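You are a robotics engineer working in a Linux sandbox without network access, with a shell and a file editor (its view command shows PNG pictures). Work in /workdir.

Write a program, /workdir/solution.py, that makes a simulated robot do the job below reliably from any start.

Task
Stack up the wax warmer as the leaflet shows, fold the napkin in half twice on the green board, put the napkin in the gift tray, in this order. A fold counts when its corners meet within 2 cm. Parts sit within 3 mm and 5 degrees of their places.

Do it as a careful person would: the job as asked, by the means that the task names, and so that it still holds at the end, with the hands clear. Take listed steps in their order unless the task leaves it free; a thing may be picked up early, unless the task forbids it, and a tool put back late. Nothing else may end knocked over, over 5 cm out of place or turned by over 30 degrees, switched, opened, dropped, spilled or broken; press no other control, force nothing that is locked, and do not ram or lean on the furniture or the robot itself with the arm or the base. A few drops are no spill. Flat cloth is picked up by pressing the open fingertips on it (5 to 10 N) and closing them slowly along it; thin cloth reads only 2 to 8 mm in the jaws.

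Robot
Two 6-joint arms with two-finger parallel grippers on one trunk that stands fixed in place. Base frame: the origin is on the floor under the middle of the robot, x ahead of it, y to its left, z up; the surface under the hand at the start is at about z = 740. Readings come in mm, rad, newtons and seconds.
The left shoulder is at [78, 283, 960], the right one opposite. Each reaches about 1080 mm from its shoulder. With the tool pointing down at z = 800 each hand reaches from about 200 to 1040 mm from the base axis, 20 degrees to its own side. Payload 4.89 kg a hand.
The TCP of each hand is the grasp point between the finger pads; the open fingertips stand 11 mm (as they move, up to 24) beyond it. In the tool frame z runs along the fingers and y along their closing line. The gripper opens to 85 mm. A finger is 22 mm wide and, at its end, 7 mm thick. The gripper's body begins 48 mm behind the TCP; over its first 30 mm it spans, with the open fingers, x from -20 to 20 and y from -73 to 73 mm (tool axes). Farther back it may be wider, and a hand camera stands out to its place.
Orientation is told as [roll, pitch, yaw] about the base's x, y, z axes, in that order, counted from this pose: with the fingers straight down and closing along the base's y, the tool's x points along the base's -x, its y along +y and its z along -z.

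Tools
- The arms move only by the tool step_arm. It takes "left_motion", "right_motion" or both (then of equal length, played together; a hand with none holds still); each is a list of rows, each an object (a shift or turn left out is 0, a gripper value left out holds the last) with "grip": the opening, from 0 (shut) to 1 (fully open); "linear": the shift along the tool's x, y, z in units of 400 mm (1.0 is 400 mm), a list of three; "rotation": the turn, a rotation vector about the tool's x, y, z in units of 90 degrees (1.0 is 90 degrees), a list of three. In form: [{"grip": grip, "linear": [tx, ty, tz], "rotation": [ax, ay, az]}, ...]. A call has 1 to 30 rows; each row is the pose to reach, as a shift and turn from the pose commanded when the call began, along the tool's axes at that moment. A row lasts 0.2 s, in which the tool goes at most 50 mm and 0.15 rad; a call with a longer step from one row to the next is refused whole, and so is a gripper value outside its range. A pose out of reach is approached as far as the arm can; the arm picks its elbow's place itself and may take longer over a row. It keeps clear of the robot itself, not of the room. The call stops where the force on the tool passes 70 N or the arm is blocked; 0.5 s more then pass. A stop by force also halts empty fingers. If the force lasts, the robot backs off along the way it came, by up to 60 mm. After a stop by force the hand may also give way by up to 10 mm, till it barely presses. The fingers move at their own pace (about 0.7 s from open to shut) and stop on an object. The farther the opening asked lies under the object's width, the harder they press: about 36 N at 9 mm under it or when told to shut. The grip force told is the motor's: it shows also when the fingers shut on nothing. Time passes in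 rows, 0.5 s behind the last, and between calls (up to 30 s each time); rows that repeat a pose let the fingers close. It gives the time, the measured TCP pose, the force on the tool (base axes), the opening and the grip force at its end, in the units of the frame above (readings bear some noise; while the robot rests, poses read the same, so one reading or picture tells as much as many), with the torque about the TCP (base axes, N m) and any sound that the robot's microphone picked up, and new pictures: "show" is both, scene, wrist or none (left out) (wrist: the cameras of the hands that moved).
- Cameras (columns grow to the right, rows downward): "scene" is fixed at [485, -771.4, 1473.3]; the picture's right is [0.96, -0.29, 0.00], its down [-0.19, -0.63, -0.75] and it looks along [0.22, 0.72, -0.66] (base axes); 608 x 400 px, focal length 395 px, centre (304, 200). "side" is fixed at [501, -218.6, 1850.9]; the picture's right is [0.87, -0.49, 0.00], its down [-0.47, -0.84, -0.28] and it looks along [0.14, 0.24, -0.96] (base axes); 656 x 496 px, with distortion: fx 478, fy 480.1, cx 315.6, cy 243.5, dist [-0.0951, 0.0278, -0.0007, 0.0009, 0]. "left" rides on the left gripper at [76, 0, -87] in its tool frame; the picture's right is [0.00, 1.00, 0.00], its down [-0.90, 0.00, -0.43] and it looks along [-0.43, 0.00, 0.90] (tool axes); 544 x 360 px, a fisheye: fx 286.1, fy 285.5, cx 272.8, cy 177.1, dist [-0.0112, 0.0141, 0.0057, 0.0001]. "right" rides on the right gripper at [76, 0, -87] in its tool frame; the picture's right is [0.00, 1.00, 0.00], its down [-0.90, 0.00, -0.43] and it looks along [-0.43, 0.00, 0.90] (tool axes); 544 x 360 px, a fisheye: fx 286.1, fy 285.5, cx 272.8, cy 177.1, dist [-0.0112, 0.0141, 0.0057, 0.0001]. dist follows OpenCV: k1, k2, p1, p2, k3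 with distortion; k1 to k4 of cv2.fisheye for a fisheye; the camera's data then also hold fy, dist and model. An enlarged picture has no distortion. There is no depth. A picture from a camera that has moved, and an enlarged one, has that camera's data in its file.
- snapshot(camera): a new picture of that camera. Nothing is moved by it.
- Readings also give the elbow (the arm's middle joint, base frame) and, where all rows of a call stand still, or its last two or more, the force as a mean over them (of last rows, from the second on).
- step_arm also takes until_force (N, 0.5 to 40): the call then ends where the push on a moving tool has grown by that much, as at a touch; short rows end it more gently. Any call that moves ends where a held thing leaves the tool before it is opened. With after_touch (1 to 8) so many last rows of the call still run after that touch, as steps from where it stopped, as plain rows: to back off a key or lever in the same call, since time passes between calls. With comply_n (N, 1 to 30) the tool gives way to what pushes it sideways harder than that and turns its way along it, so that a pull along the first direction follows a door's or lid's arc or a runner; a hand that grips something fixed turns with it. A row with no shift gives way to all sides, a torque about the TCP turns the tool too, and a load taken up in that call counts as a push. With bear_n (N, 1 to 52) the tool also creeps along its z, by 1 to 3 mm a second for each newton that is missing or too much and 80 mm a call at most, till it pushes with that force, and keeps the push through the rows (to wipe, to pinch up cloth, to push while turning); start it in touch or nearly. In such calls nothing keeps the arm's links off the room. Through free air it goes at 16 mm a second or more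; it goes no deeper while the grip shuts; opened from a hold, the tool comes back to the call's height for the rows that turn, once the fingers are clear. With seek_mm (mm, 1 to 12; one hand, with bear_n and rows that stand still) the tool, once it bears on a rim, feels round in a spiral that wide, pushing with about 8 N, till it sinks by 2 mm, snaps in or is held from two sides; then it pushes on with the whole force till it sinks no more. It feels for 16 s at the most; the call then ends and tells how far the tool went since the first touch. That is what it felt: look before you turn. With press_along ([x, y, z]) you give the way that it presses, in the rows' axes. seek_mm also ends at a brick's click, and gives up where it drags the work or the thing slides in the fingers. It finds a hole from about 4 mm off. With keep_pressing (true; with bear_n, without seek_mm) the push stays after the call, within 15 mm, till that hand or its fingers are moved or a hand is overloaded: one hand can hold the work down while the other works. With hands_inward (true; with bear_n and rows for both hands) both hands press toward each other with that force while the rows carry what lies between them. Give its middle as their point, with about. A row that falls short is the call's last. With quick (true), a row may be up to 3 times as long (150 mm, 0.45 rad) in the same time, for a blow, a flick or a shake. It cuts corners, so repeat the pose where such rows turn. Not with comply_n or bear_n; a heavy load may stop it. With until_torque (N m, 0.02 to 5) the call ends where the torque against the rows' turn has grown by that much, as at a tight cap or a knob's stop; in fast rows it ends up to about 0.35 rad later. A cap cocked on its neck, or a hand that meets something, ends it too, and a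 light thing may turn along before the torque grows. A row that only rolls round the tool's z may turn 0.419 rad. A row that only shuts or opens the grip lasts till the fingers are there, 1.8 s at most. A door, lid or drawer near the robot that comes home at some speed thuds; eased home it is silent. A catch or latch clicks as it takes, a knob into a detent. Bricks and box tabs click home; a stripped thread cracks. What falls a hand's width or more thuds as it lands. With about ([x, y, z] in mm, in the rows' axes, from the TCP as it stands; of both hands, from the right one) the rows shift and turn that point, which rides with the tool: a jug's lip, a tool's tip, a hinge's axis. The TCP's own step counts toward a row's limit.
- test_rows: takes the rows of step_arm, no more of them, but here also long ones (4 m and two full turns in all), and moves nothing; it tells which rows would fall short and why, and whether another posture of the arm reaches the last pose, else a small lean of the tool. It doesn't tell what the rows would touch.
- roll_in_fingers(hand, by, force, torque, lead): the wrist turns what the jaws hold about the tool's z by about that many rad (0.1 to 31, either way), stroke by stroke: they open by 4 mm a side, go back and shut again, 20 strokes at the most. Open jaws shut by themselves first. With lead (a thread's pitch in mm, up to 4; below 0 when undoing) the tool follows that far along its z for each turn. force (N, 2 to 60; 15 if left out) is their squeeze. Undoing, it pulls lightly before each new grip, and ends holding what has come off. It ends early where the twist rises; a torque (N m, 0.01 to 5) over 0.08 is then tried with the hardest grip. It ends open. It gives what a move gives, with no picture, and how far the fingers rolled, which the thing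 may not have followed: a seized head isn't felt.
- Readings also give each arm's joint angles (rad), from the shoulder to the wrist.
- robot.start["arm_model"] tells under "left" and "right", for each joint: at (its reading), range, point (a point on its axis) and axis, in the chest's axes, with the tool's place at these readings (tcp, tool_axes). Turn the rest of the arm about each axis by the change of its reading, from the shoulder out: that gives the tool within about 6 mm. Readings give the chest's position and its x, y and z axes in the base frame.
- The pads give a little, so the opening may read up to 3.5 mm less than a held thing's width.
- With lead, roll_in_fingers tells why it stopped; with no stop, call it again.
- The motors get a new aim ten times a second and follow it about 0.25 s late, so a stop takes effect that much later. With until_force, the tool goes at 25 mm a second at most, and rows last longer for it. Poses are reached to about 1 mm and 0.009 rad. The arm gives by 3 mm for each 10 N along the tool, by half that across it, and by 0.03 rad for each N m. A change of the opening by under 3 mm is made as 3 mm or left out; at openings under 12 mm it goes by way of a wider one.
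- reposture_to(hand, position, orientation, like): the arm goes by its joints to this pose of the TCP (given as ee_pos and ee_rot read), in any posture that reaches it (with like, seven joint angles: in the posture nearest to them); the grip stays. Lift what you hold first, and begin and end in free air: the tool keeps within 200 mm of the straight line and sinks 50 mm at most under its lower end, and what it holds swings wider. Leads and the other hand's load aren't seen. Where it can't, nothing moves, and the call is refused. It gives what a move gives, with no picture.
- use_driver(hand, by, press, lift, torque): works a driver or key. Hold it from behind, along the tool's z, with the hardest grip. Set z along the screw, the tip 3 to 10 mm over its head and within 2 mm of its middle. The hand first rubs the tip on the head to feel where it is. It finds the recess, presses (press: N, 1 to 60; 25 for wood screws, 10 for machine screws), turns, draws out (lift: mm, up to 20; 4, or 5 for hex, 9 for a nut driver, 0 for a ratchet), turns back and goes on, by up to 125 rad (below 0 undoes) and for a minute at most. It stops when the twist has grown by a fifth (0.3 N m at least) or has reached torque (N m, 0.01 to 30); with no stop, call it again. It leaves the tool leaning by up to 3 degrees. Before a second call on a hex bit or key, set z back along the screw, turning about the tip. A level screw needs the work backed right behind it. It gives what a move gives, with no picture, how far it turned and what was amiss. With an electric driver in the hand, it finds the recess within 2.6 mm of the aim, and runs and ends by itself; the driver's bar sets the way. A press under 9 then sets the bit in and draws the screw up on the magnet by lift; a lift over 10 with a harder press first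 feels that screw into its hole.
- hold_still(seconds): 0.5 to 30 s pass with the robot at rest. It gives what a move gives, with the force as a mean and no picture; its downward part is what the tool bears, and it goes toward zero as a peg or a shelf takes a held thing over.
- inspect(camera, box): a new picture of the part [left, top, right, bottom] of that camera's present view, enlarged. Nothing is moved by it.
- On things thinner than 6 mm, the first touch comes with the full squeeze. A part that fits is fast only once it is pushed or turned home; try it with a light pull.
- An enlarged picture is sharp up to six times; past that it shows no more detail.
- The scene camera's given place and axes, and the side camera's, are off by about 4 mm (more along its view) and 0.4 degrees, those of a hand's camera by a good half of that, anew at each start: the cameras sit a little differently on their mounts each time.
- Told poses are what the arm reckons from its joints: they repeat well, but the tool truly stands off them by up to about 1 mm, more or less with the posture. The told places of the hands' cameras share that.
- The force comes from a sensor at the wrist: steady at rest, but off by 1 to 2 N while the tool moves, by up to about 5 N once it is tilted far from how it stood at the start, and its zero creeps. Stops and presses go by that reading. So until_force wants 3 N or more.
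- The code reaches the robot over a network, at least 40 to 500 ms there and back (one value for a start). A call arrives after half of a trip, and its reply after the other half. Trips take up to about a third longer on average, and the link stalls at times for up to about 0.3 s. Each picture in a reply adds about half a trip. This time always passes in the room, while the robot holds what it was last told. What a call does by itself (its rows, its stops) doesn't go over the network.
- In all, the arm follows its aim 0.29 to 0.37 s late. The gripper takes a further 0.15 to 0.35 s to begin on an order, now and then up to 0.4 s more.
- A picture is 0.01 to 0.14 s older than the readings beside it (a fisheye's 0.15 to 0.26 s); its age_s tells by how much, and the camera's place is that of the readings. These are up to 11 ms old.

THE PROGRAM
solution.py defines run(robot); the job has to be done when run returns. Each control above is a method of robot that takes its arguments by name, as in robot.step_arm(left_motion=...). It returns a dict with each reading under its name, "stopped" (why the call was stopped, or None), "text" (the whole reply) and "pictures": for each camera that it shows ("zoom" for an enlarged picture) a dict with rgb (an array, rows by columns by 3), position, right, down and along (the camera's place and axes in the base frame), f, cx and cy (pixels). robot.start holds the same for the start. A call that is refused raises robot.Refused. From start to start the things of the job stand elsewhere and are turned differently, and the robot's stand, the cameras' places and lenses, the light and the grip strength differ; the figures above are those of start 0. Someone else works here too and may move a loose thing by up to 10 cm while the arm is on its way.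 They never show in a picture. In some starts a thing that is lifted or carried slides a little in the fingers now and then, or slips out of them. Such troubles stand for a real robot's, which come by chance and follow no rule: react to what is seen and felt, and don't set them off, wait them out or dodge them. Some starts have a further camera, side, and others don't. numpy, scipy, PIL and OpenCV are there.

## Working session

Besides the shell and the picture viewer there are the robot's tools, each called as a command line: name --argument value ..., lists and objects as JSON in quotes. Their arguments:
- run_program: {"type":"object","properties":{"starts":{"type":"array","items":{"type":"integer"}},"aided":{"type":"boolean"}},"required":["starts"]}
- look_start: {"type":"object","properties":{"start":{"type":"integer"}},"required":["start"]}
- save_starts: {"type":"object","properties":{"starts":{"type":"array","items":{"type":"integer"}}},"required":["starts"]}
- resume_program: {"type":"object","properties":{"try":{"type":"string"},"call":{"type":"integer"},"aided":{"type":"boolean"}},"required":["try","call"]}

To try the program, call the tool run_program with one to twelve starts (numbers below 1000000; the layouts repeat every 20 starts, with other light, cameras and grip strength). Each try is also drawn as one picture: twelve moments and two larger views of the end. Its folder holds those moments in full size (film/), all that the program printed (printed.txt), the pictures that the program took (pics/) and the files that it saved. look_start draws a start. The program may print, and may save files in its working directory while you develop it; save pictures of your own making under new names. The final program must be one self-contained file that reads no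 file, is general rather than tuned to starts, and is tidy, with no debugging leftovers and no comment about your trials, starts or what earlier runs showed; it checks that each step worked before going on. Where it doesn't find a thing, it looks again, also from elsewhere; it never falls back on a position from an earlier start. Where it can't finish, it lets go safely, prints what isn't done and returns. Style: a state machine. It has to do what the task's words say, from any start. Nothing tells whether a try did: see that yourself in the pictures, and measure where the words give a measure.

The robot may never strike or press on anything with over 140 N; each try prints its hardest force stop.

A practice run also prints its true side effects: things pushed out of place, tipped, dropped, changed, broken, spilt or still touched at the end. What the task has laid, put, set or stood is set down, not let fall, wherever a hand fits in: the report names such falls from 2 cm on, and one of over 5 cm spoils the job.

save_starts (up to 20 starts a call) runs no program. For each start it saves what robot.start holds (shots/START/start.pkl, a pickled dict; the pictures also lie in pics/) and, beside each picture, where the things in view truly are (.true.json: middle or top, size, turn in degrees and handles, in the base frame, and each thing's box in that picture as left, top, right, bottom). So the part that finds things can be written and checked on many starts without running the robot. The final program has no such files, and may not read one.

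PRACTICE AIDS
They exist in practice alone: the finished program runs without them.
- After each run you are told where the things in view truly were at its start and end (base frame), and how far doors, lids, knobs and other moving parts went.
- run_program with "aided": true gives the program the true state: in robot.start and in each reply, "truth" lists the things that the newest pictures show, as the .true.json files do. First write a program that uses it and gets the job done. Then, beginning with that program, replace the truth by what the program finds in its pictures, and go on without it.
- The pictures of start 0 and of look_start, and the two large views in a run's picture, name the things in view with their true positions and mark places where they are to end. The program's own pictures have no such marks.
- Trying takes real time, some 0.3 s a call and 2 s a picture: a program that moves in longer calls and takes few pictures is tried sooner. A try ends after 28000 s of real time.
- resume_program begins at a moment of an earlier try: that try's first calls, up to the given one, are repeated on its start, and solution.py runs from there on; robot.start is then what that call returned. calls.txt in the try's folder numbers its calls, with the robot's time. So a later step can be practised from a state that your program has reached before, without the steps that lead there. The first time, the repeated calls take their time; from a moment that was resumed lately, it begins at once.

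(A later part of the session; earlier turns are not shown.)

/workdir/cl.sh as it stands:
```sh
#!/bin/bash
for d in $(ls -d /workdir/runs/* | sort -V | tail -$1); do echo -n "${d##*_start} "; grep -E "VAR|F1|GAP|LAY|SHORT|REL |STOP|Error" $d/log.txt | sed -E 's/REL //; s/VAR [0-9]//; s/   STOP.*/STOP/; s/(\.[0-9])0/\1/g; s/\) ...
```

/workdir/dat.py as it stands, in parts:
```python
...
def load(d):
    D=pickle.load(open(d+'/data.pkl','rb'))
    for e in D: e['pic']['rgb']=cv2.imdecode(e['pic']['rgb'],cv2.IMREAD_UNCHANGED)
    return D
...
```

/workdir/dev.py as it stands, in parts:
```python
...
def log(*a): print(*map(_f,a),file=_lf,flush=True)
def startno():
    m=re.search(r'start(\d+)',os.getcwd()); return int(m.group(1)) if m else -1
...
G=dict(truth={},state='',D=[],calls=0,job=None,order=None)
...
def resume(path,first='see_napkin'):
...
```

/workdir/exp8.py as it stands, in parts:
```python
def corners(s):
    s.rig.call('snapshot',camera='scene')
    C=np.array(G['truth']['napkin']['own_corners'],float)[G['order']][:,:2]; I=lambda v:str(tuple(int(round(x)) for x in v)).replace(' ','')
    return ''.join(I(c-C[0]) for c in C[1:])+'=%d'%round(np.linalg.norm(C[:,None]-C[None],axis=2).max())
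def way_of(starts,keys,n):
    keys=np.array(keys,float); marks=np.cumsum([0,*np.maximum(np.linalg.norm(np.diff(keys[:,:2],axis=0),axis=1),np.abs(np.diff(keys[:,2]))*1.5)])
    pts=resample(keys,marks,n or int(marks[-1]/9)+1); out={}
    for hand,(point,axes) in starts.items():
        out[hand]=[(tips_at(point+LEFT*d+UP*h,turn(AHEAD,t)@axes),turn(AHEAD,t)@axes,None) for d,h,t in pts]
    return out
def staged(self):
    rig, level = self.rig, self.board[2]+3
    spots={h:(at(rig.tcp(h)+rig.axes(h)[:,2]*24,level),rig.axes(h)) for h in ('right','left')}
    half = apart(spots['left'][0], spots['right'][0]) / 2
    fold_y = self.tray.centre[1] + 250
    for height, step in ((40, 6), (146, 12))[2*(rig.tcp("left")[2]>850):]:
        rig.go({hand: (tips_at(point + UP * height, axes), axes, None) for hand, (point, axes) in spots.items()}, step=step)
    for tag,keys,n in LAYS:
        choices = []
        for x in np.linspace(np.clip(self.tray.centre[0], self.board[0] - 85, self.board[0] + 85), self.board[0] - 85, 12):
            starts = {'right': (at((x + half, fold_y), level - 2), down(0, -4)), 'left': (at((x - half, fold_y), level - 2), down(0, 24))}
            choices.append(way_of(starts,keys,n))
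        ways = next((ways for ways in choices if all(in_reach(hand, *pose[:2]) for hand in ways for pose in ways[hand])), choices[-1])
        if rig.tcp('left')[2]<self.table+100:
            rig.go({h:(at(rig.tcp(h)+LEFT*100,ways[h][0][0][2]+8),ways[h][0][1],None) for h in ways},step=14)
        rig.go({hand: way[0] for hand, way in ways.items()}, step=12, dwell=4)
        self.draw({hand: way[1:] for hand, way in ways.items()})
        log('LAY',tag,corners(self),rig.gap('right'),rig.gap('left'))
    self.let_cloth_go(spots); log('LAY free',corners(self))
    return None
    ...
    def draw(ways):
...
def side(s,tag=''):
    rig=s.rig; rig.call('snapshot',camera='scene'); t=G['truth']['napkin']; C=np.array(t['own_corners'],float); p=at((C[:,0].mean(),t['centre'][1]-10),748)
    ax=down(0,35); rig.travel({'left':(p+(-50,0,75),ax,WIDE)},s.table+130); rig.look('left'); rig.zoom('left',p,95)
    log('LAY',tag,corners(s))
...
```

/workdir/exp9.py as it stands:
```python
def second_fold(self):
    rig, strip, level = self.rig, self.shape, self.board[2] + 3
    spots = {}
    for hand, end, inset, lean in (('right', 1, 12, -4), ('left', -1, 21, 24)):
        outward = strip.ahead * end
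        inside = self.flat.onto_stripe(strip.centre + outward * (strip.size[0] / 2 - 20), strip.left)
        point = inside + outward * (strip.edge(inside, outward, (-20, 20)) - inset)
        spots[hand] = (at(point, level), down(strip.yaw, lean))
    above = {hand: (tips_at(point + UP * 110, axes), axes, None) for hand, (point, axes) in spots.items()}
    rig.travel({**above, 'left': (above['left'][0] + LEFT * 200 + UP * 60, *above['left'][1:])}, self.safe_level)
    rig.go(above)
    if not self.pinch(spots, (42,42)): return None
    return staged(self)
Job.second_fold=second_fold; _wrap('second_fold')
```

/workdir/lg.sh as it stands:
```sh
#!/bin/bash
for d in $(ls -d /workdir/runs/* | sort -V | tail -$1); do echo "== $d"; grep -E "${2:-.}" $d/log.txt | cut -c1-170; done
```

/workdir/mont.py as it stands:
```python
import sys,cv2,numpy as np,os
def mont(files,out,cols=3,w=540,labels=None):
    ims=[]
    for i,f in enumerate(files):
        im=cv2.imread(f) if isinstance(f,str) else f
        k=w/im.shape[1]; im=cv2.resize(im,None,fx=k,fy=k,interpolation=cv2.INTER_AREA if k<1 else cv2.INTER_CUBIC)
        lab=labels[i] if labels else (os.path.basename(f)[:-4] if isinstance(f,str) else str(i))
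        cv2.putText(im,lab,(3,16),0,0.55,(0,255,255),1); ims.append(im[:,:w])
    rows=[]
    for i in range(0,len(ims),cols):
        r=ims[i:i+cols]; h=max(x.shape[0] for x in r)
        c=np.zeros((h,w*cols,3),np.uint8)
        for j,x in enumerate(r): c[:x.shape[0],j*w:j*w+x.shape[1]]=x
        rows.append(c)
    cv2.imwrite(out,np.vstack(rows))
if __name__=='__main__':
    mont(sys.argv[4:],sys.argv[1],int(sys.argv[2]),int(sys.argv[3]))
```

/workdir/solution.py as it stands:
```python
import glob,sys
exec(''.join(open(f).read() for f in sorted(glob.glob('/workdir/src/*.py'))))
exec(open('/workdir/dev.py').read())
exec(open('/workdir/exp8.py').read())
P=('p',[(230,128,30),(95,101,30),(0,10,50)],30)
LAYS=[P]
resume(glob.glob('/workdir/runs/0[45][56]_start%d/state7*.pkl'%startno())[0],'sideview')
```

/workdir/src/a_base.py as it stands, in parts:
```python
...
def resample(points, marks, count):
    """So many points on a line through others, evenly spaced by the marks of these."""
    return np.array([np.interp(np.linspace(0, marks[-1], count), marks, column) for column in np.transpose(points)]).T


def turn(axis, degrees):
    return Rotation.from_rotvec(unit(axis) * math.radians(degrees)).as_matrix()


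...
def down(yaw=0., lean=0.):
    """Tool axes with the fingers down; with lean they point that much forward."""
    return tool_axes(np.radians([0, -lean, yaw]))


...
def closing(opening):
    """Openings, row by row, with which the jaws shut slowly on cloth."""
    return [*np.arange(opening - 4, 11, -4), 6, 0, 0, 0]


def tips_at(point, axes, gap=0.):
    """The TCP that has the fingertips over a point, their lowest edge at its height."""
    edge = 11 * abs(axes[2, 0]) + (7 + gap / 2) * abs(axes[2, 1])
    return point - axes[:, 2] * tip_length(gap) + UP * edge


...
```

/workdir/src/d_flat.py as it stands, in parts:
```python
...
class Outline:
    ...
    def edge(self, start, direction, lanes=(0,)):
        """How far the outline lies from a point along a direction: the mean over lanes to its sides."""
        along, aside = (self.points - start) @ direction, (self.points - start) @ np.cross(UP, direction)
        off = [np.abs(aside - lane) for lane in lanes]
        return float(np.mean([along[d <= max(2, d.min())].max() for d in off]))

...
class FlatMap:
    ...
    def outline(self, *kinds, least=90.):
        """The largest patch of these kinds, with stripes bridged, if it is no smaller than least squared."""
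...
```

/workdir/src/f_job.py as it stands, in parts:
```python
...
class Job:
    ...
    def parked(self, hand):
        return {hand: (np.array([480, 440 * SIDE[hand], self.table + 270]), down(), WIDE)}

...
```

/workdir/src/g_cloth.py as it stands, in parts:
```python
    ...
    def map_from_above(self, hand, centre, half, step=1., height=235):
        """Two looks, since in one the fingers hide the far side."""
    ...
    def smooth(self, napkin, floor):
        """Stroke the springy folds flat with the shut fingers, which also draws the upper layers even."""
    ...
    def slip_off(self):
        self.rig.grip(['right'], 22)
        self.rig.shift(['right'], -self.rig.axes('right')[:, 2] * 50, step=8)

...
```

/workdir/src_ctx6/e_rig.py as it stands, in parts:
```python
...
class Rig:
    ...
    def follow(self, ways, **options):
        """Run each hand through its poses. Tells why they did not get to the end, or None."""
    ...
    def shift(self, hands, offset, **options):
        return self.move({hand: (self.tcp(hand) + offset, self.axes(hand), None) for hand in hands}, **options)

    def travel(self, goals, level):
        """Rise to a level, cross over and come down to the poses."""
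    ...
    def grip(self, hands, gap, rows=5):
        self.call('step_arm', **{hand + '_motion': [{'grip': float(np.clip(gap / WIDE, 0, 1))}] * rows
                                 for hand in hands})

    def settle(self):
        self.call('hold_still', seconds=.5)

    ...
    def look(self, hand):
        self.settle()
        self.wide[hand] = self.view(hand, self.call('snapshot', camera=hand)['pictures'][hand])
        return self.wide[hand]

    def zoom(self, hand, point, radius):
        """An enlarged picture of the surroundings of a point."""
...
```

resume_program --try "059_start1086" --call 113 --aided true

```text
start 1086: the program ran to its end; ended at 209 s after 3 calls; force stops 0; side effects: none; picture: runs/060_start1086/film.png
truly, at the start (base frame, mm): warmer foot middle [709.0, 308.0, 750.0], turned -37.0 degrees; tealight cup middle [599.0, 502.0, 749.0], turned -176.0 degrees; tealight middle [584.0, 269.0, 756.0], turned 93.0 degrees; warmer sleeve middle [700.0, 556.0, 775.0], turned -8.0 degrees; copper collar middle [850.0, 349.0, 749.0], turned -26.0 degrees; melting dish middle [605.0, 421.0, 750.0], turned -99.0 degrees; wax tart middle [778.0, 411.0, 748.0], turned 89.0 degrees; pierced dome middle [831.0, 536.0, 760.0], turned 85.0 degrees; napkin middle [736.0, 24.0, 744.0], its own corners [[586.0, 165.0, 745.0], [594.0, -116.0, 745.0], [878.0, -112.0, 745.0], [869.0, 169.0, 745.0]], 100% lying open; green board top [710.0, 30.0, 744.0], turned -90.0 degrees; gift tray top [684.0, -283.0, 745.0], turned -83.0 degrees; gift tray middle [684.0, -283.0, 751.0], turned -83.0 degrees; wax tablet middle [705.0, 770.0, 789.0], turned -82.0 degrees
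truly, at the end (base frame, mm): warmer foot middle [709.0, 307.0, 750.0], turned -37.0 degrees; tealight cup middle [599.0, 502.0, 749.0], turned -176.0 degrees; tealight middle [584.0, 269.0, 756.0], turned 93.0 degrees; warmer sleeve middle [700.0, 556.0, 775.0], turned -8.0 degrees; copper collar middle [850.0, 349.0, 749.0], turned -26.0 degrees; melting dish middle [605.0, 421.0, 750.0], turned -99.0 degrees; wax tart middle [778.0, 411.0, 748.0], turned 89.0 degrees; pierced dome middle [831.0, 536.0, 760.0], turned 85.0 degrees; napkin middle [682.0, 24.0, 748.0], its own corners [[609.0, 94.0, 745.0], [608.0, 72.0, 745.0], [629.0, 98.0, 745.0], [612.0, 95.0, 745.0]], 28% lying open; green board top [710.0, 30.0, 744.0], turned -90.0 degrees; gift tray top [684.0, -283.0, 745.0], turned -83.0 degrees; gift tray middle [684.0, -283.0, 751.0], turned -83.0 degrees
Stopped: a hand fell short of its goal.
Done: stack the wax warmer
NOT DONE: fold the napkin twice
NOT DONE: put the napkin in the gift tray
```

resume_program --try "058_start1106" --call 114 --aided true

```text
start 1106: the program ran to its end; ended at 212 s after 3 calls; force stops 0; side effects: none; picture: runs/061_start1106/film.png
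truly, at the start (base frame, mm): warmer foot middle [709.0, 308.0, 750.0], turned -37.0 degrees; tealight cup middle [599.0, 502.0, 749.0], turned -176.0 degrees; tealight middle [584.0, 269.0, 756.0], turned 93.0 degrees; warmer sleeve middle [700.0, 556.0, 775.0], turned -8.0 degrees; copper collar middle [850.0, 349.0, 749.0], turned -26.0 degrees; melting dish middle [605.0, 421.0, 750.0], turned -99.0 degrees; wax tart middle [778.0, 411.0, 748.0], turned 89.0 degrees; pierced dome middle [831.0, 536.0, 760.0], turned 85.0 degrees; napkin middle [736.0, 24.0, 744.0], its own corners [[586.0, 165.0, 745.0], [594.0, -116.0, 745.0], [878.0, -112.0, 745.0], [869.0, 169.0, 745.0]], 100% lying open; green board top [710.0, 30.0, 744.0], turned -90.0 degrees; gift tray top [684.0, -283.0, 745.0], turned -83.0 degrees; gift tray middle [684.0, -283.0, 751.0], turned -83.0 degrees
truly, at the end (base frame, mm): warmer foot middle [709.0, 307.0, 750.0], turned -37.0 degrees; tealight cup middle [599.0, 502.0, 749.0], turned -176.0 degrees; tealight middle [584.0, 269.0, 756.0], turned 93.0 degrees; warmer sleeve middle [700.0, 556.0, 775.0], turned -8.0 degrees; copper collar middle [850.0, 349.0, 749.0], turned -26.0 degrees; melting dish middle [605.0, 421.0, 750.0], turned -99.0 degrees; wax tart middle [778.0, 411.0, 748.0], turned 89.0 degrees; pierced dome middle [831.0, 536.0, 760.0], turned 85.0 degrees; napkin middle [681.0, 20.0, 748.0], its own corners [[602.0, 87.0, 745.0], [605.0, 69.0, 745.0], [621.0, 89.0, 745.0], [618.0, 91.0, 745.0]], 27% lying open; green board top [710.0, 30.0, 744.0], turned -90.0 degrees; gift tray top [684.0, -283.0, 745.0], turned -83.0 degrees; gift tray middle [684.0, -283.0, 751.0], turned -83.0 degrees
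Stopped: a hand fell short of its goal.
Done: stack the wax warmer
NOT DONE: fold the napkin twice
NOT DONE: put the napkin in the gift tray
```

```bash
cd /workdir; ./lg.sh 2 "LAY|ST |STOP|SHORT|Error"; python mont.py view/m.png 2 640 $(for d in $(ls -d runs/* | sort -V | tail -2); do ls $d/pics/*zoom.png | tail -2; done)
```

```text
== /workdir/runs/060_start1086
   SHORT right (642.3,-197.3,922.1) (480.0,-440.0,1010.1)
   SHORT right (642.4,-197.2,922.2) (480.0,-440.0,1010.1)
== /workdir/runs/061_start1106
   SHORT right (640.5,-204.3,924.6) (480.0,-440.0,1009.7)
   SHORT right (640.4,-204.0,924.7) (480.0,-440.0,1009.7)ls: cannot access 'runs/060_start1086/pics/*zoom.png': No such file or directory
ls: cannot access 'runs/061_start1106/pics/*zoom.png': No such file or directory
Traceback (most recent call last):
  File "/workdir/mont.py", line 17, in <module>
    mont(sys.argv[4:],sys.argv[1],int(sys.argv[2]),int(sys.argv[3]))
    ~~~~^^^^^^^^^^^^^^^^^^^^^^^^^^^^^^^^^^^^^^^^^^^^^^^^^^^^^^^^^^^^
  File "/workdir/mont.py", line 15, in mont
    cv2.imwrite(out,np.vstack(rows))
                    ~~~~~~~~~^^^^^^
ValueError: need at least one array to concatenate
```

View /workdir/view/m.png

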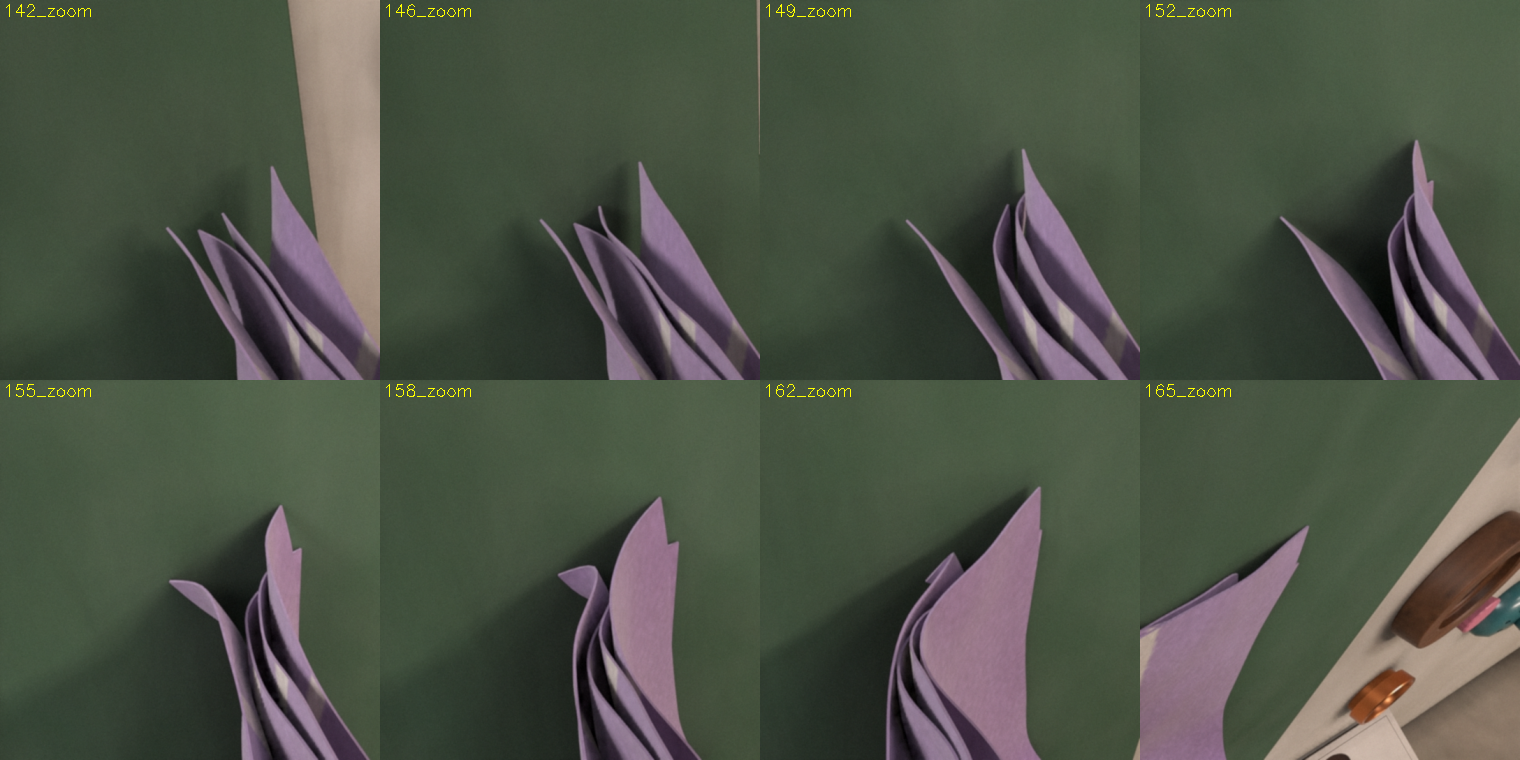

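```bash
cd /workdir; cat >> exp8.py <<'E'
def scoop_at(self,along,depth=38,roll=50,opening=30,drag=30,close=True):
    rig, napkin = self.rig, self.shape
    axes = turn(napkin.ahead, roll) @ down(napkin.yaw); c=napkin.centre+napkin.ahead*along
    fold = at(c - napkin.left * napkin.edge(c, -napkin.left, (-10, 0, 10)), self.board[2])
    outside = fold + napkin.left * (opening / 2 * math.cos(math.radians(roll)) - 16)
    rig.travel({'right': (tips_at(outside + UP * 90, axes, opening), axes, opening)}, self.table+130)
    rig.go({'right': (tips_at(outside + UP * 8, axes, opening), axes, opening)}, dwell=2)
    rig.shift(['right'], -UP * 14, step=3, until_force=3); rig.settle(); rig.shift(['right'], UP * .6, dwell=1)
    rig.shift(['right'], napkin.left * depth, step=5, dwell=2); log('LAY in',along,corners(self))
    if close:
        rig.follow({'right': [(rig.tcp('right'), axes, gap) for gap in closing(opening)]}); rig.grip(['right'], 0); log('LAY shut',corners(self),rig.gap('right'))
        if drag:
            rig.shift(['right'],UP*12-napkin.left*drag/2,step=6); rig.shift(['right'],-UP*10-napkin.left*drag/2,step=6); log('LAY drag',corners(self))
    self.slip_off(); log('LAY off',corners(self))
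def retreat(s):
    rig=s.rig
    if rig.tcp('left')[2]<s.table+120: rig.go({'right': (rig.tcp('right') + (0, -150, 100), down(), None), 'left': (rig.tcp('left') + UP * 100, down(), None)})
    rig.travel(s.parked('right'),s.safe_level)
def reshape(s):
    s.rig.travel(s.parked('right'),s.safe_level)
    s.napkin=np.array(G['truth']['napkin']['centre'],float); s.flat=s.map_from_above('left',at(s.napkin,s.board[2]+2),200); s.shape=s.flat.outline('napkin'); s.rig.travel(s.parked('left'),s.safe_level)
def sideview(s):
    retreat(s); side(s)
    s.rig.go({'left':(s.rig.tcp('left')+(90,0,120),down(),None)}); s.rig.look('left'); s.rig.zoom('left',np.array(G['truth']['napkin']['centre'],float),100)
    reshape(s)
    for step in STEPS_: step(s)
    s.rig.travel(s.parked('right'),s.safe_level); side(s)
Job.sideview=sideview
def strokes(s): reshape(s); s.smooth(s.shape,s.board[2]); log('LAY strokes',corners(s))
E
cat >> solution.py <<'E'
STEPS_=[lambda s:scoop_at(s,-50),strokes]
E
```

```text
(no output)
```

resume_program --try "059_start1086" --call 113 --aided true

```text
start 1086: the program ran to its end; ended at 312 s after 72 calls; force stops 0; side effects: none; picture: runs/062_start1086/film.png
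truly, at the start (base frame, mm): warmer foot middle [709.0, 308.0, 750.0], turned -37.0 degrees; tealight cup middle [599.0, 502.0, 749.0], turned -176.0 degrees; tealight middle [584.0, 269.0, 756.0], turned 93.0 degrees; warmer sleeve middle [700.0, 556.0, 775.0], turned -8.0 degrees; copper collar middle [850.0, 349.0, 749.0], turned -26.0 degrees; melting dish middle [605.0, 421.0, 750.0], turned -99.0 degrees; wax tart middle [778.0, 411.0, 748.0], turned 89.0 degrees; pierced dome middle [831.0, 536.0, 760.0], turned 85.0 degrees; napkin middle [736.0, 24.0, 744.0], its own corners [[586.0, 165.0, 745.0], [594.0, -116.0, 745.0], [878.0, -112.0, 745.0], [869.0, 169.0, 745.0]], 100% lying open; green board top [710.0, 30.0, 744.0], turned -90.0 degrees; gift tray top [684.0, -283.0, 745.0], turned -83.0 degrees; gift tray middle [684.0, -283.0, 751.0], turned -83.0 degrees; wax tablet middle [705.0, 770.0, 789.0], turned -82.0 degrees
truly, at the end (base frame, mm): warmer foot middle [709.0, 307.0, 750.0], turned -37.0 degrees; tealight cup middle [599.0, 502.0, 749.0], turned -176.0 degrees; tealight middle [584.0, 269.0, 756.0], turned 93.0 degrees; warmer sleeve middle [700.0, 556.0, 775.0], turned -8.0 degrees; copper collar middle [850.0, 349.0, 749.0], turned -26.0 degrees; melting dish middle [605.0, 421.0, 750.0], turned -99.0 degrees; wax tart middle [778.0, 411.0, 748.0], turned 89.0 degrees; pierced dome middle [831.0, 536.0, 760.0], turned 85.0 degrees; napkin middle [687.0, 16.0, 747.0], its own corners [[621.0, 90.0, 745.0], [614.0, 73.0, 745.0], [638.0, 95.0, 745.0], [626.0, 92.0, 745.0]], 28% lying open; green board top [710.0, 30.0, 744.0], turned -90.0 degrees; gift tray top [684.0, -283.0, 745.0], turned -83.0 degrees; gift tray middle [684.0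, -283.0, 751.0], turned -83.0 degrees
Done: stack the wax warmer
NOT DONE: fold the napkin twice
NOT DONE: put the napkin in the gift tray
```

resume_program --try "058_start1106" --call 114 --aided true

```text
start 1106: the program ran to its end; ended at 326 s after 72 calls; force stops 0; side effects: none; picture: runs/063_start1106/film.png
truly, at the start (base frame, mm): warmer foot middle [709.0, 308.0, 750.0], turned -37.0 degrees; tealight cup middle [599.0, 502.0, 749.0], turned -176.0 degrees; tealight middle [584.0, 269.0, 756.0], turned 93.0 degrees; warmer sleeve middle [700.0, 556.0, 775.0], turned -8.0 degrees; copper collar middle [850.0, 349.0, 749.0], turned -26.0 degrees; melting dish middle [605.0, 421.0, 750.0], turned -99.0 degrees; wax tart middle [778.0, 411.0, 748.0], turned 89.0 degrees; pierced dome middle [831.0, 536.0, 760.0], turned 85.0 degrees; napkin middle [736.0, 24.0, 744.0], its own corners [[586.0, 165.0, 745.0], [594.0, -116.0, 745.0], [878.0, -112.0, 745.0], [869.0, 169.0, 745.0]], 100% lying open; green board top [710.0, 30.0, 744.0], turned -90.0 degrees; gift tray top [684.0, -283.0, 745.0], turned -83.0 degrees; gift tray middle [684.0, -283.0, 751.0], turned -83.0 degrees
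truly, at the end (base frame, mm): warmer foot middle [709.0, 307.0, 750.0], turned -37.0 degrees; tealight cup middle [599.0, 502.0, 749.0], turned -176.0 degrees; tealight middle [584.0, 269.0, 756.0], turned 93.0 degrees; warmer sleeve middle [700.0, 556.0, 775.0], turned -8.0 degrees; copper collar middle [850.0, 349.0, 749.0], turned -26.0 degrees; melting dish middle [605.0, 421.0, 750.0], turned -99.0 degrees; wax tart middle [778.0, 411.0, 748.0], turned 89.0 degrees; pierced dome middle [831.0, 536.0, 760.0], turned 85.0 degrees; napkin middle [684.0, 5.0, 747.0], its own corners [[615.0, 79.0, 747.0], [607.0, 61.0, 745.0], [627.0, 78.0, 745.0], [625.0, 79.0, 746.0]], 27% lying open; green board top [710.0, 30.0, 744.0], turned -90.0 degrees; gift tray top [684.0, -283.0, 745.0], turned -83.0 degrees; gift tray middle [684.0, -283.0, 751.0], turned -83.0 degrees
Done: stack the wax warmer
NOT DONE: fold the napkin twice
NOT DONE: put the napkin in the gift tray
```

```bash
cd /workdir; ./lg.sh 2 "LAY|ST |STOP|SHORT|Error"; python mont.py view/m.png 3 530 $(for d in $(ls -d runs/* | sort -V | tail -2); do ls $d/pics/*zoom.png | tail -3; done)
```

```text
== /workdir/runs/062_start1086
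LAY  (-3,-1)(17,3)(-4,-23)=33
LAY in -50 (-3,-1)(17,2)(-6,-22)=33
LAY shut (-4,-1)(16,1)(-8,-21)=33 1.60
LAY drag (-6,-4)(16,3)(-5,-19)=30
LAY off (-6,-4)(16,3)(-5,-19)=30
LAY strokes (-5,-2)(12,3)(-12,-19)=33
LAY  (-5,-2)(12,3)(-12,-19)=33
== /workdir/runs/063_start1106
LAY  (-16,-4)(3,-2)(-13,-22)=26
LAY in -50 (-16,-4)(3,-3)(-15,-22)=27
LAY shut (-16,-3)(3,-3)(-15,-21)=26 2.90
LAY drag (-17,-6)(4,-1)(-11,-17)=22
LAY off (-16,-5)(4,-1)(-11,-17)=22
LAY strokes (-10,0)(2,-1)(-18,-18)=26
LAY  (-10,0)(2,-1)(-18,-18)=26
```

View /workdir/view/m.png

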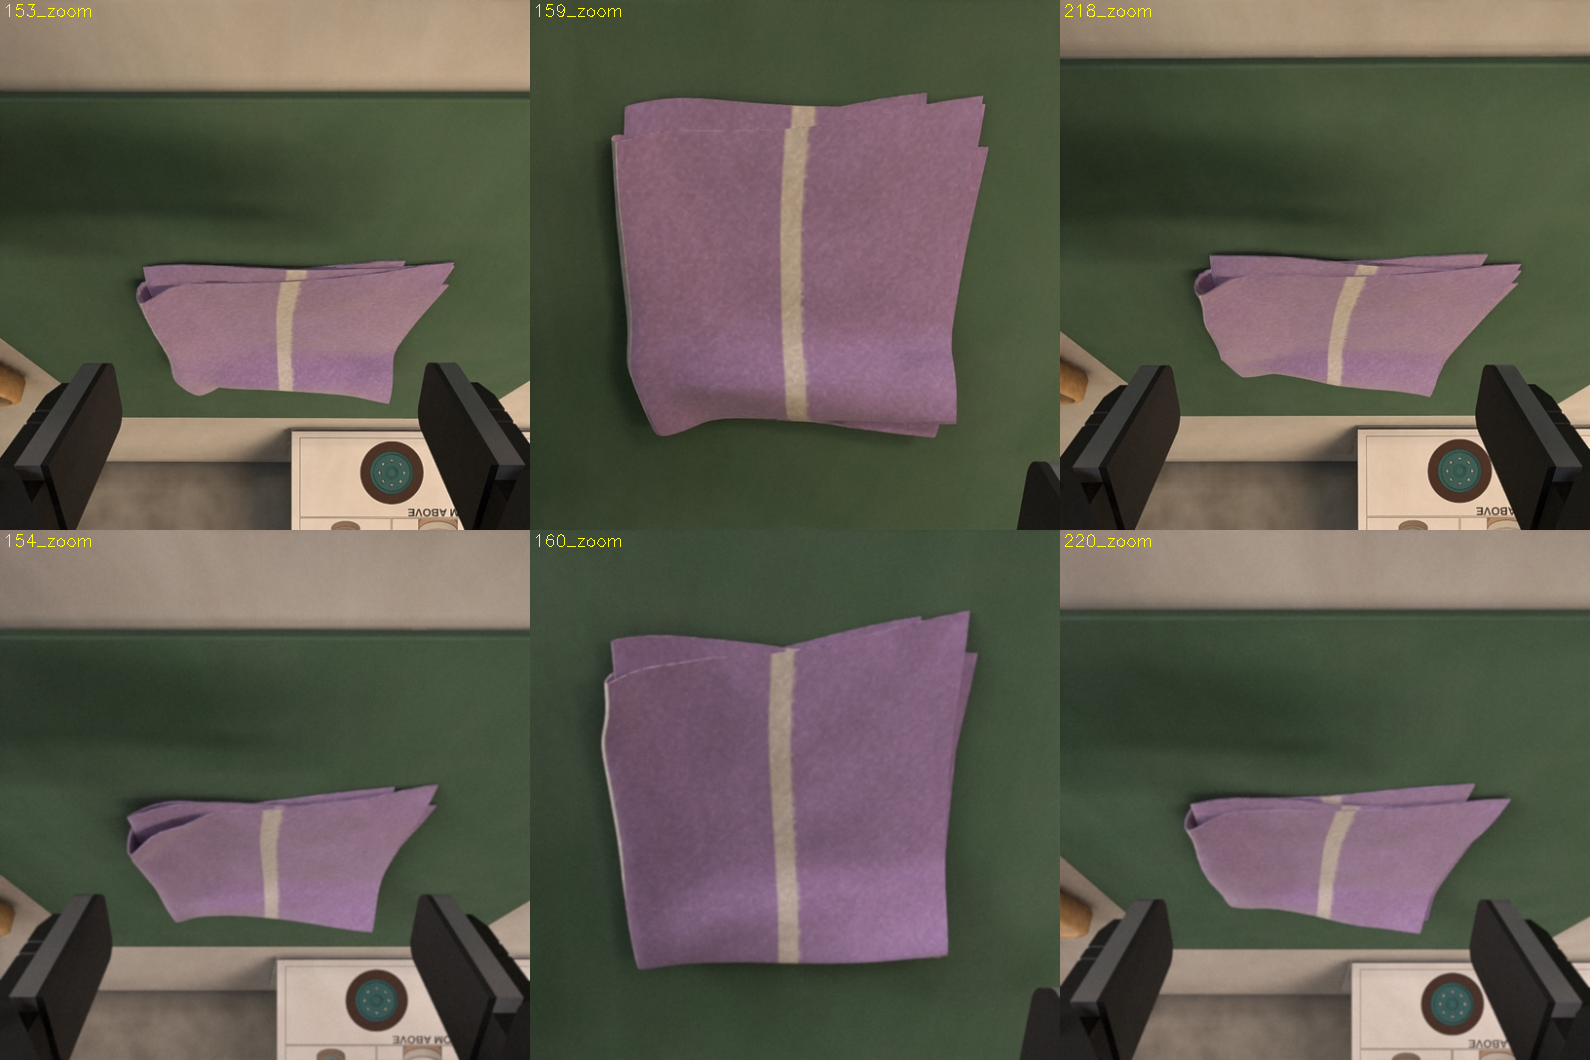

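```bash
cd /workdir; cat >> exp9.py <<'E'
def iron(self):
    rig,strip=self.rig,self.shape; axes=down(strip.yaw+90); rig.travel(self.parked('left'),self.safe_level)
    lanes=np.arange(12,135,24.); lanes=np.r_[-lanes,lanes]
    pts=[at(c+strip.ahead*(strip.edge(c,strip.ahead,(-6,0,6))-6),self.board[2]) for c in [strip.centre+strip.left*l for l in lanes]]
    rig.travel({'right':(tips_at(pts[0]+UP*60,axes),axes,0)},self.safe_level); rig.grip(['right'],0)
    for p in pts:
        rig.go({'right':(tips_at(p+UP*22,axes),axes,0)},step=25)
        rig.follow({'right':[(tips_at(p+UP*h,axes),axes,None) for h in (14,7,2,0,0,0,10,22)]})
    rig.grip(['right'],WIDE); self.ironed=True
    return self.see_napkin
_sf=Job.second_fold
def second_fold(self):
    if IRON and not getattr(self,'ironed',0): return iron(self)
    return _sf(self)
Job.second_fold=second_fold
E
cat > solution.py <<'E'
import glob,sys
exec(''.join(open(f).read() for f in sorted(glob.glob('/workdir/src/*.py'))))
exec(open('/workdir/dev.py').read())
CEN=dict(left=0,right=0); IRON=1
for f in 'exp7','exp8','exp9': exec(open('/workdir/%s.py'%f).read())
P=('p',[(230,128,30),(95,101,30),(0,10,50)],30)
LAYS=[P]
resume(glob.glob('/workdir/runs/0[45][56]_start%d/state7*.pkl'%startno())[0])
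E
```

```text
(no output)
```

resume_program --try "046_start1086" --call 76 --aided true

```text
start 1086: the program ran to its end; ended at 271 s after 76 calls; force stops 0; side effects: none; picture: runs/064_start1086/film.png
truly, at the start (base frame, mm): warmer foot middle [709.0, 308.0, 750.0], turned -37.0 degrees; tealight cup middle [599.0, 502.0, 749.0], turned -176.0 degrees; tealight middle [584.0, 269.0, 756.0], turned 93.0 degrees; warmer sleeve middle [700.0, 556.0, 775.0], turned -8.0 degrees; copper collar middle [850.0, 349.0, 749.0], turned -26.0 degrees; melting dish middle [605.0, 421.0, 750.0], turned -99.0 degrees; wax tart middle [778.0, 411.0, 748.0], turned 89.0 degrees; pierced dome middle [831.0, 536.0, 760.0], turned 85.0 degrees; napkin middle [736.0, 24.0, 744.0], its own corners [[586.0, 165.0, 745.0], [594.0, -116.0, 745.0], [878.0, -112.0, 745.0], [869.0, 169.0, 745.0]], 100% lying open; green board top [710.0, 30.0, 744.0], turned -90.0 degrees; gift tray top [684.0, -283.0, 745.0], turned -83.0 degrees; gift tray middle [684.0, -283.0, 751.0], turned -83.0 degrees; wax tablet middle [705.0, 770.0, 789.0], turned -82.0 degrees
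truly, at the end (base frame, mm): warmer foot middle [709.0, 307.0, 750.0], turned -37.0 degrees; tealight cup middle [599.0, 502.0, 749.0], turned -176.0 degrees; tealight middle [584.0, 269.0, 756.0], turned 93.0 degrees; warmer sleeve middle [700.0, 556.0, 775.0], turned -8.0 degrees; copper collar middle [850.0, 349.0, 749.0], turned -26.0 degrees; melting dish middle [605.0, 421.0, 750.0], turned -99.0 degrees; wax tart middle [778.0, 411.0, 748.0], turned 89.0 degrees; pierced dome middle [831.0, 536.0, 760.0], turned 85.0 degrees; napkin middle [683.0, 22.0, 749.0], its own corners [[611.0, 95.0, 746.0], [617.0, 81.0, 745.0], [631.0, 94.0, 745.0], [618.0, 96.0, 745.0]], 27% lying open; green board top [710.0, 30.0, 744.0], turned -90.0 degrees; gift tray top [684.0, -283.0, 745.0], turned -83.0 degrees; gift tray middle [684.0, -283.0, 751.0], turned -83.0 degrees; warmer leaflet middle [1038.0, 247.0, 873.0], turned -90.0 degrees
Done: stack the wax warmer
NOT DONE: fold the napkin twice
NOT DONE: put the napkin in the gift tray
```

```bash
cd /workdir; ./cl.sh 1; d=$(ls -d runs/* | sort -V | tail -1); grep outline $d/log.txt; python - $d <<'E'
import pickle,sys,cv2,numpy as np
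from mont import mont
D=pickle.load(open(sys.argv[1]+'/data.pkl','rb'))
S=[x for x in D if x['tag'].startswith('see')]
ims=[cv2.imdecode(x['pic']['rgb'],1)[40:260,120:420,::-1].copy() for x in S[::2]]
Z=[cv2.imdecode(x['pic']['rgb'],1)[...,::-1].copy() for x in D if x['tag'].startswith('second')]
mont(ims+Z[-4:],'view/m.png',3,500)
E
```

```text
1086 F1 (-6,3)(0,3)|F1 (-5,4)(-1,1)|goff (1.0,0.2,0.3)(0.3,0.8,0.3)|g1.6 5.1|LAY p (-4,-3)(13,-2)(-1,-15)=19 1.6 2.7|LAY free (-7,-1)(13,-2)(-1,-15)=20|
   outline napkin (625.2,17.5,746.1) (148.6,290.5) -0.21
   outline napkin (629.4,17.0,746.1) (146.7,290.6) 0.67
```

View /workdir/view/m.png

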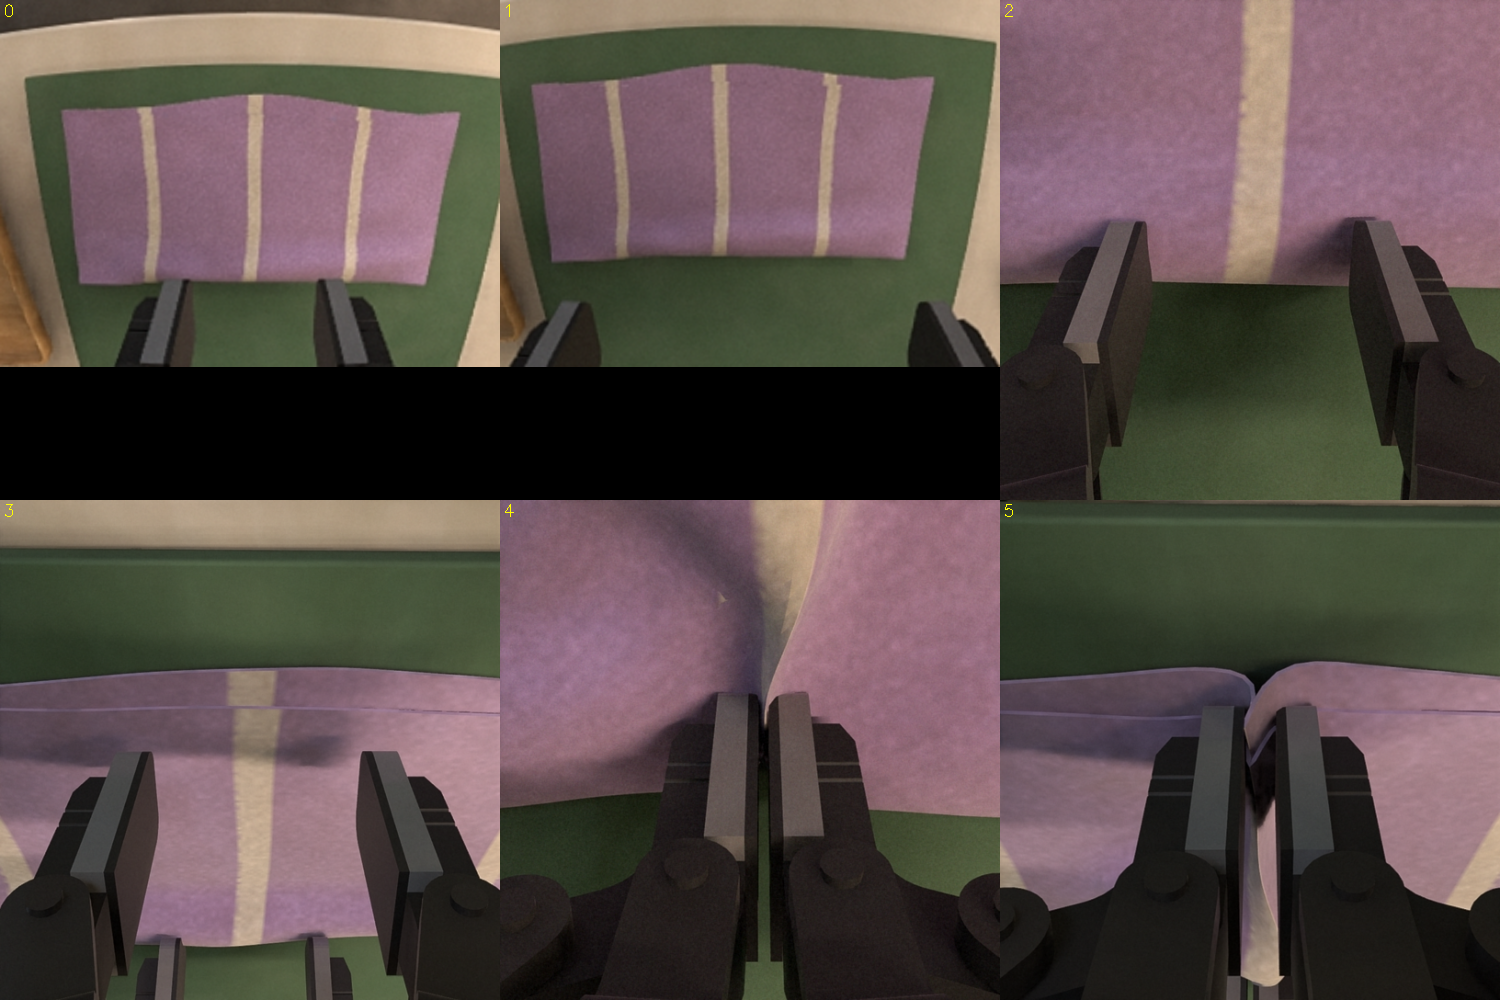

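```bash
cd /workdir; python - <<'E'
s=open('exp8.py').read()
s=s.replace("""        out[hand]=[(tips_at(point+LEFT*d+UP*h,turn(AHEAD,t)@axes),turn(AHEAD,t)@axes,None) for d,h,t in pts]""",
"""        far=hand=='right'
        out[hand]=[(tips_at(point+LEFT*(d+far*fy)+UP*(h+far*fz)+AHEAD*fx*far,turn(AHEAD,t)@axes),turn(AHEAD,t)@axes,None) for d,h,t,fz,fy,fx in pts]""")
s=s.replace("keys=np.array(keys,float);","keys=np.array([(*k,0,0,0)[:6] for k in keys],float);")
open('exp8.py','w').write(s)
E
cat > solution.py <<'E'
import glob,sys
exec(''.join(open(f).read() for f in sorted(glob.glob('/workdir/src/*.py'))))
exec(open('/workdir/dev.py').read())
exec(open('/workdir/exp8.py').read())
Z2=('z2',[(225,158,30,-22),(190,143,30,-22),(114,103,30,-22),(0,10,45,0)],29)
Z1=('z1',[(230,128,30,18),(135,109,30,22),(95,101,30,0),(0,10,45,0)],30)
LAYS=[Z2,Z1]
resume(glob.glob('/workdir/runs/0[45][56]_start%d/state7*.pkl'%startno())[0],'staged')
E
```

```text
(no output)
```

resume_program --try "055_start1106" --call 108 --aided true

```text
start 1106: the program ran to its end; ended at 223 s after 10 calls; force stops 0; side effects: none; picture: runs/065_start1106/film.png
truly, at the start (base frame, mm): warmer foot middle [709.0, 308.0, 750.0], turned -37.0 degrees; tealight cup middle [599.0, 502.0, 749.0], turned -176.0 degrees; tealight middle [584.0, 269.0, 756.0], turned 93.0 degrees; warmer sleeve middle [700.0, 556.0, 775.0], turned -8.0 degrees; copper collar middle [850.0, 349.0, 749.0], turned -26.0 degrees; melting dish middle [605.0, 421.0, 750.0], turned -99.0 degrees; wax tart middle [778.0, 411.0, 748.0], turned 89.0 degrees; pierced dome middle [831.0, 536.0, 760.0], turned 85.0 degrees; napkin middle [736.0, 24.0, 744.0], its own corners [[586.0, 165.0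, 745.0], [594.0, -116.0, 745.0], [878.0, -112.0, 745.0], [869.0, 169.0, 745.0]], 100% lying open; green board top [710.0, 30.0, 744.0], turned -90.0 degrees; gift tray top [684.0, -283.0, 745.0], turned -83.0 degrees; gift tray middle [684.0, -283.0, 751.0], turned -83.0 degrees
truly, at the end (base frame, mm): warmer foot middle [709.0, 307.0, 750.0], turned -37.0 degrees; tealight cup middle [599.0, 502.0, 749.0], turned -176.0 degrees; tealight middle [584.0, 269.0, 756.0], turned 93.0 degrees; warmer sleeve middle [700.0, 556.0, 775.0], turned -8.0 degrees; copper collar middle [850.0, 349.0, 749.0], turned -26.0 degrees; melting dish middle [605.0, 421.0, 750.0], turned -99.0 degrees; wax tart middle [778.0, 411.0, 748.0], turned 89.0 degrees; pierced dome middle [831.0, 536.0, 760.0], turned 85.0 degrees; napkin middle [685.0, 19.0, 750.0], its own corners [[610.0, 92.0, 745.0], [643.0, 62.0, 744.0], [636.0, 91.0, 745.0], [623.0, 93.0, 745.0]], 26% lying open; green board top [710.0, 30.0, 744.0], turned -90.0 degrees; gift tray top [684.0, -283.0, 745.0], turned -83.0 degrees; gift tray middle [684.0, -283.0, 751.0], turned -83.0 degrees; warmer leaflet middle [1038.0, 247.0, 873.0], turned -90.0 degrees
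Done: stack the wax warmer
NOT DONE: fold the napkin twice
NOT DONE: put the napkin in the gift tray
```

resume_program --try "049_start1086" --call 107 --aided true

```text
start 1086: the program ran to its end; ended at 219 s after 10 calls; force stops 0; side effects: none; picture: runs/066_start1086/film.png
truly, at the start (base frame, mm): warmer foot middle [709.0, 308.0, 750.0], turned -37.0 degrees; tealight cup middle [599.0, 502.0, 749.0], turned -176.0 degrees; tealight middle [584.0, 269.0, 756.0], turned 93.0 degrees; warmer sleeve middle [700.0, 556.0, 775.0], turned -8.0 degrees; copper collar middle [850.0, 349.0, 749.0], turned -26.0 degrees; melting dish middle [605.0, 421.0, 750.0], turned -99.0 degrees; wax tart middle [778.0, 411.0, 748.0], turned 89.0 degrees; pierced dome middle [831.0, 536.0, 760.0], turned 85.0 degrees; napkin middle [736.0, 24.0, 744.0], its own corners [[586.0, 165.0, 745.0], [594.0, -116.0, 745.0], [878.0, -112.0, 745.0], [869.0, 169.0, 745.0]], 100% lying open; green board top [710.0, 30.0, 744.0], turned -90.0 degrees; gift tray top [684.0, -283.0, 745.0], turned -83.0 degrees; gift tray middle [684.0, -283.0, 751.0], turned -83.0 degrees; wax tablet middle [705.0, 770.0, 789.0], turned -82.0 degrees
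truly, at the end (base frame, mm): warmer foot middle [709.0, 307.0, 750.0], turned -37.0 degrees; tealight cup middle [599.0, 502.0, 749.0], turned -176.0 degrees; tealight middle [584.0, 269.0, 756.0], turned 93.0 degrees; warmer sleeve middle [700.0, 556.0, 775.0], turned -8.0 degrees; copper collar middle [850.0, 349.0, 749.0], turned -26.0 degrees; melting dish middle [605.0, 421.0, 750.0], turned -99.0 degrees; wax tart middle [778.0, 411.0, 748.0], turned 89.0 degrees; pierced dome middle [831.0, 536.0, 760.0], turned 85.0 degrees; napkin middle [686.0, 20.0, 750.0], its own corners [[618.0, 96.0, 745.0], [653.0, 81.0, 744.0], [635.0, 97.0, 745.0], [621.0, 95.0, 745.0]], 27% lying open; green board top [710.0, 30.0, 744.0], turned -90.0 degrees; gift tray top [684.0, -283.0, 745.0], turned -83.0 degrees; gift tray middle [684.0, -283.0, 751.0], turned -83.0 degrees; warmer leaflet middle [1038.0, 247.0, 873.0], turned -90.0 degrees
Done: stack the wax warmer
NOT DONE: fold the napkin twice
NOT DONE: put the napkin in the gift tray
```

```bash
cd /workdir; ./lg.sh 2 "LAY|ST |STOP|SHORT|Error"
```

```text
== /workdir/runs/065_start1106
LAY z2 (-15,-3)(2,-4)(3,-39)=40 2.60 3.50
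LAY z1 (-13,0)(13,-1)(20,-31)=45 2.60 3.50
LAY free (-13,-1)(13,-2)(20,-31)=45
== /workdir/runs/066_start1086
LAY z2 (-4,-1)(17,2)(-4,-21)=31 1.60 2.40
LAY z1 (-2,1)(14,3)(32,-13)=37 1.60 1.90
LAY free (-3,1)(14,2)(32,-14)=38
```

```bash
cd /workdir; python - <<'E'
s=open('exp8.py').read()
s=s.replace("    pts=resample(keys,marks,n or int(marks[-1]/9)+1); out={}","    pts=keys if n<0 else resample(keys,marks,n or int(marks[-1]/9)+1); out={}")
s=s.replace("        self.draw({hand: way[1:] for hand, way in ways.items()})\n        log('LAY',tag","        rig.follow({hand: way[1:] for hand, way in ways.items()},quick=True) if n<0 else self.draw({hand: way[1:] for hand, way in ways.items()})\n        log('LAY',tag")
open('exp8.py','w').write(s)
E
cat > solution.py <<'E'
import glob,sys
exec(''.join(open(f).read() for f in sorted(glob.glob('/workdir/src/*.py'))))
exec(open('/workdir/dev.py').read())
exec(open('/workdir/exp8.py').read())
Q=('q',[(220,136,30),(100,100,30),(55,55,35),(25,25,42),(10,14,45),(0,10,45),(0,10,45)],-1)
Q2=('q2',[(220,136,30),(80,70,30),(40,36,38),(20,20,42),(10,14,45),(0,10,45),(0,10,45)],-1)
LAYS=[Q,Q2]
resume(glob.glob('/workdir/runs/0[45][56]_start%d/state7*.pkl'%startno())[0],'staged')
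E
sed -i 's/(80,70,30)/(90,72,30)/' solution.py
```

```text
(no output)
```

resume_program --try "055_start1106" --call 108 --aided true

```text
start 1106: the program ran to its end; ended at 213 s after 10 calls; force stops 0; side effects: none; picture: runs/067_start1106/film.png
truly, at the start (base frame, mm): warmer foot middle [709.0, 308.0, 750.0], turned -37.0 degrees; tealight cup middle [599.0, 502.0, 749.0], turned -176.0 degrees; tealight middle [584.0, 269.0, 756.0], turned 93.0 degrees; warmer sleeve middle [700.0, 556.0, 775.0], turned -8.0 degrees; copper collar middle [850.0, 349.0, 749.0], turned -26.0 degrees; melting dish middle [605.0, 421.0, 750.0], turned -99.0 degrees; wax tart middle [778.0, 411.0, 748.0], turned 89.0 degrees; pierced dome middle [831.0, 536.0, 760.0], turned 85.0 degrees; napkin middle [736.0, 24.0, 744.0], its own corners [[586.0, 165.0, 745.0], [594.0, -116.0, 745.0], [878.0, -112.0, 745.0], [869.0, 169.0, 745.0]], 100% lying open; green board top [710.0, 30.0, 744.0], turned -90.0 degrees; gift tray top [684.0, -283.0, 745.0], turned -83.0 degrees; gift tray middle [684.0, -283.0, 751.0], turned -83.0 degrees
truly, at the end (base frame, mm): warmer foot middle [709.0, 307.0, 750.0], turned -37.0 degrees; tealight cup middle [599.0, 502.0, 749.0], turned -176.0 degrees; tealight middle [584.0, 269.0, 756.0], turned 93.0 degrees; warmer sleeve middle [700.0, 556.0, 775.0], turned -8.0 degrees; copper collar middle [850.0, 349.0, 749.0], turned -26.0 degrees; melting dish middle [605.0, 421.0, 750.0], turned -99.0 degrees; wax tart middle [778.0, 411.0, 748.0], turned 89.0 degrees; pierced dome middle [831.0, 536.0, 760.0], turned 85.0 degrees; napkin middle [683.0, 21.0, 748.0], its own corners [[605.0, 88.0, 745.0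], [610.0, 74.0, 745.0], [625.0, 91.0, 745.0], [620.0, 93.0, 745.0]], 28% lying open; green board top [710.0, 30.0, 744.0], turned -90.0 degrees; gift tray top [684.0, -283.0, 745.0], turned -83.0 degrees; gift tray middle [684.0, -283.0, 751.0], turned -83.0 degrees; warmer leaflet middle [1038.0, 247.0, 873.0], turned -90.0 degrees
Done: stack the wax warmer
NOT DONE: fold the napkin twice
NOT DONE: put the napkin in the gift tray
```

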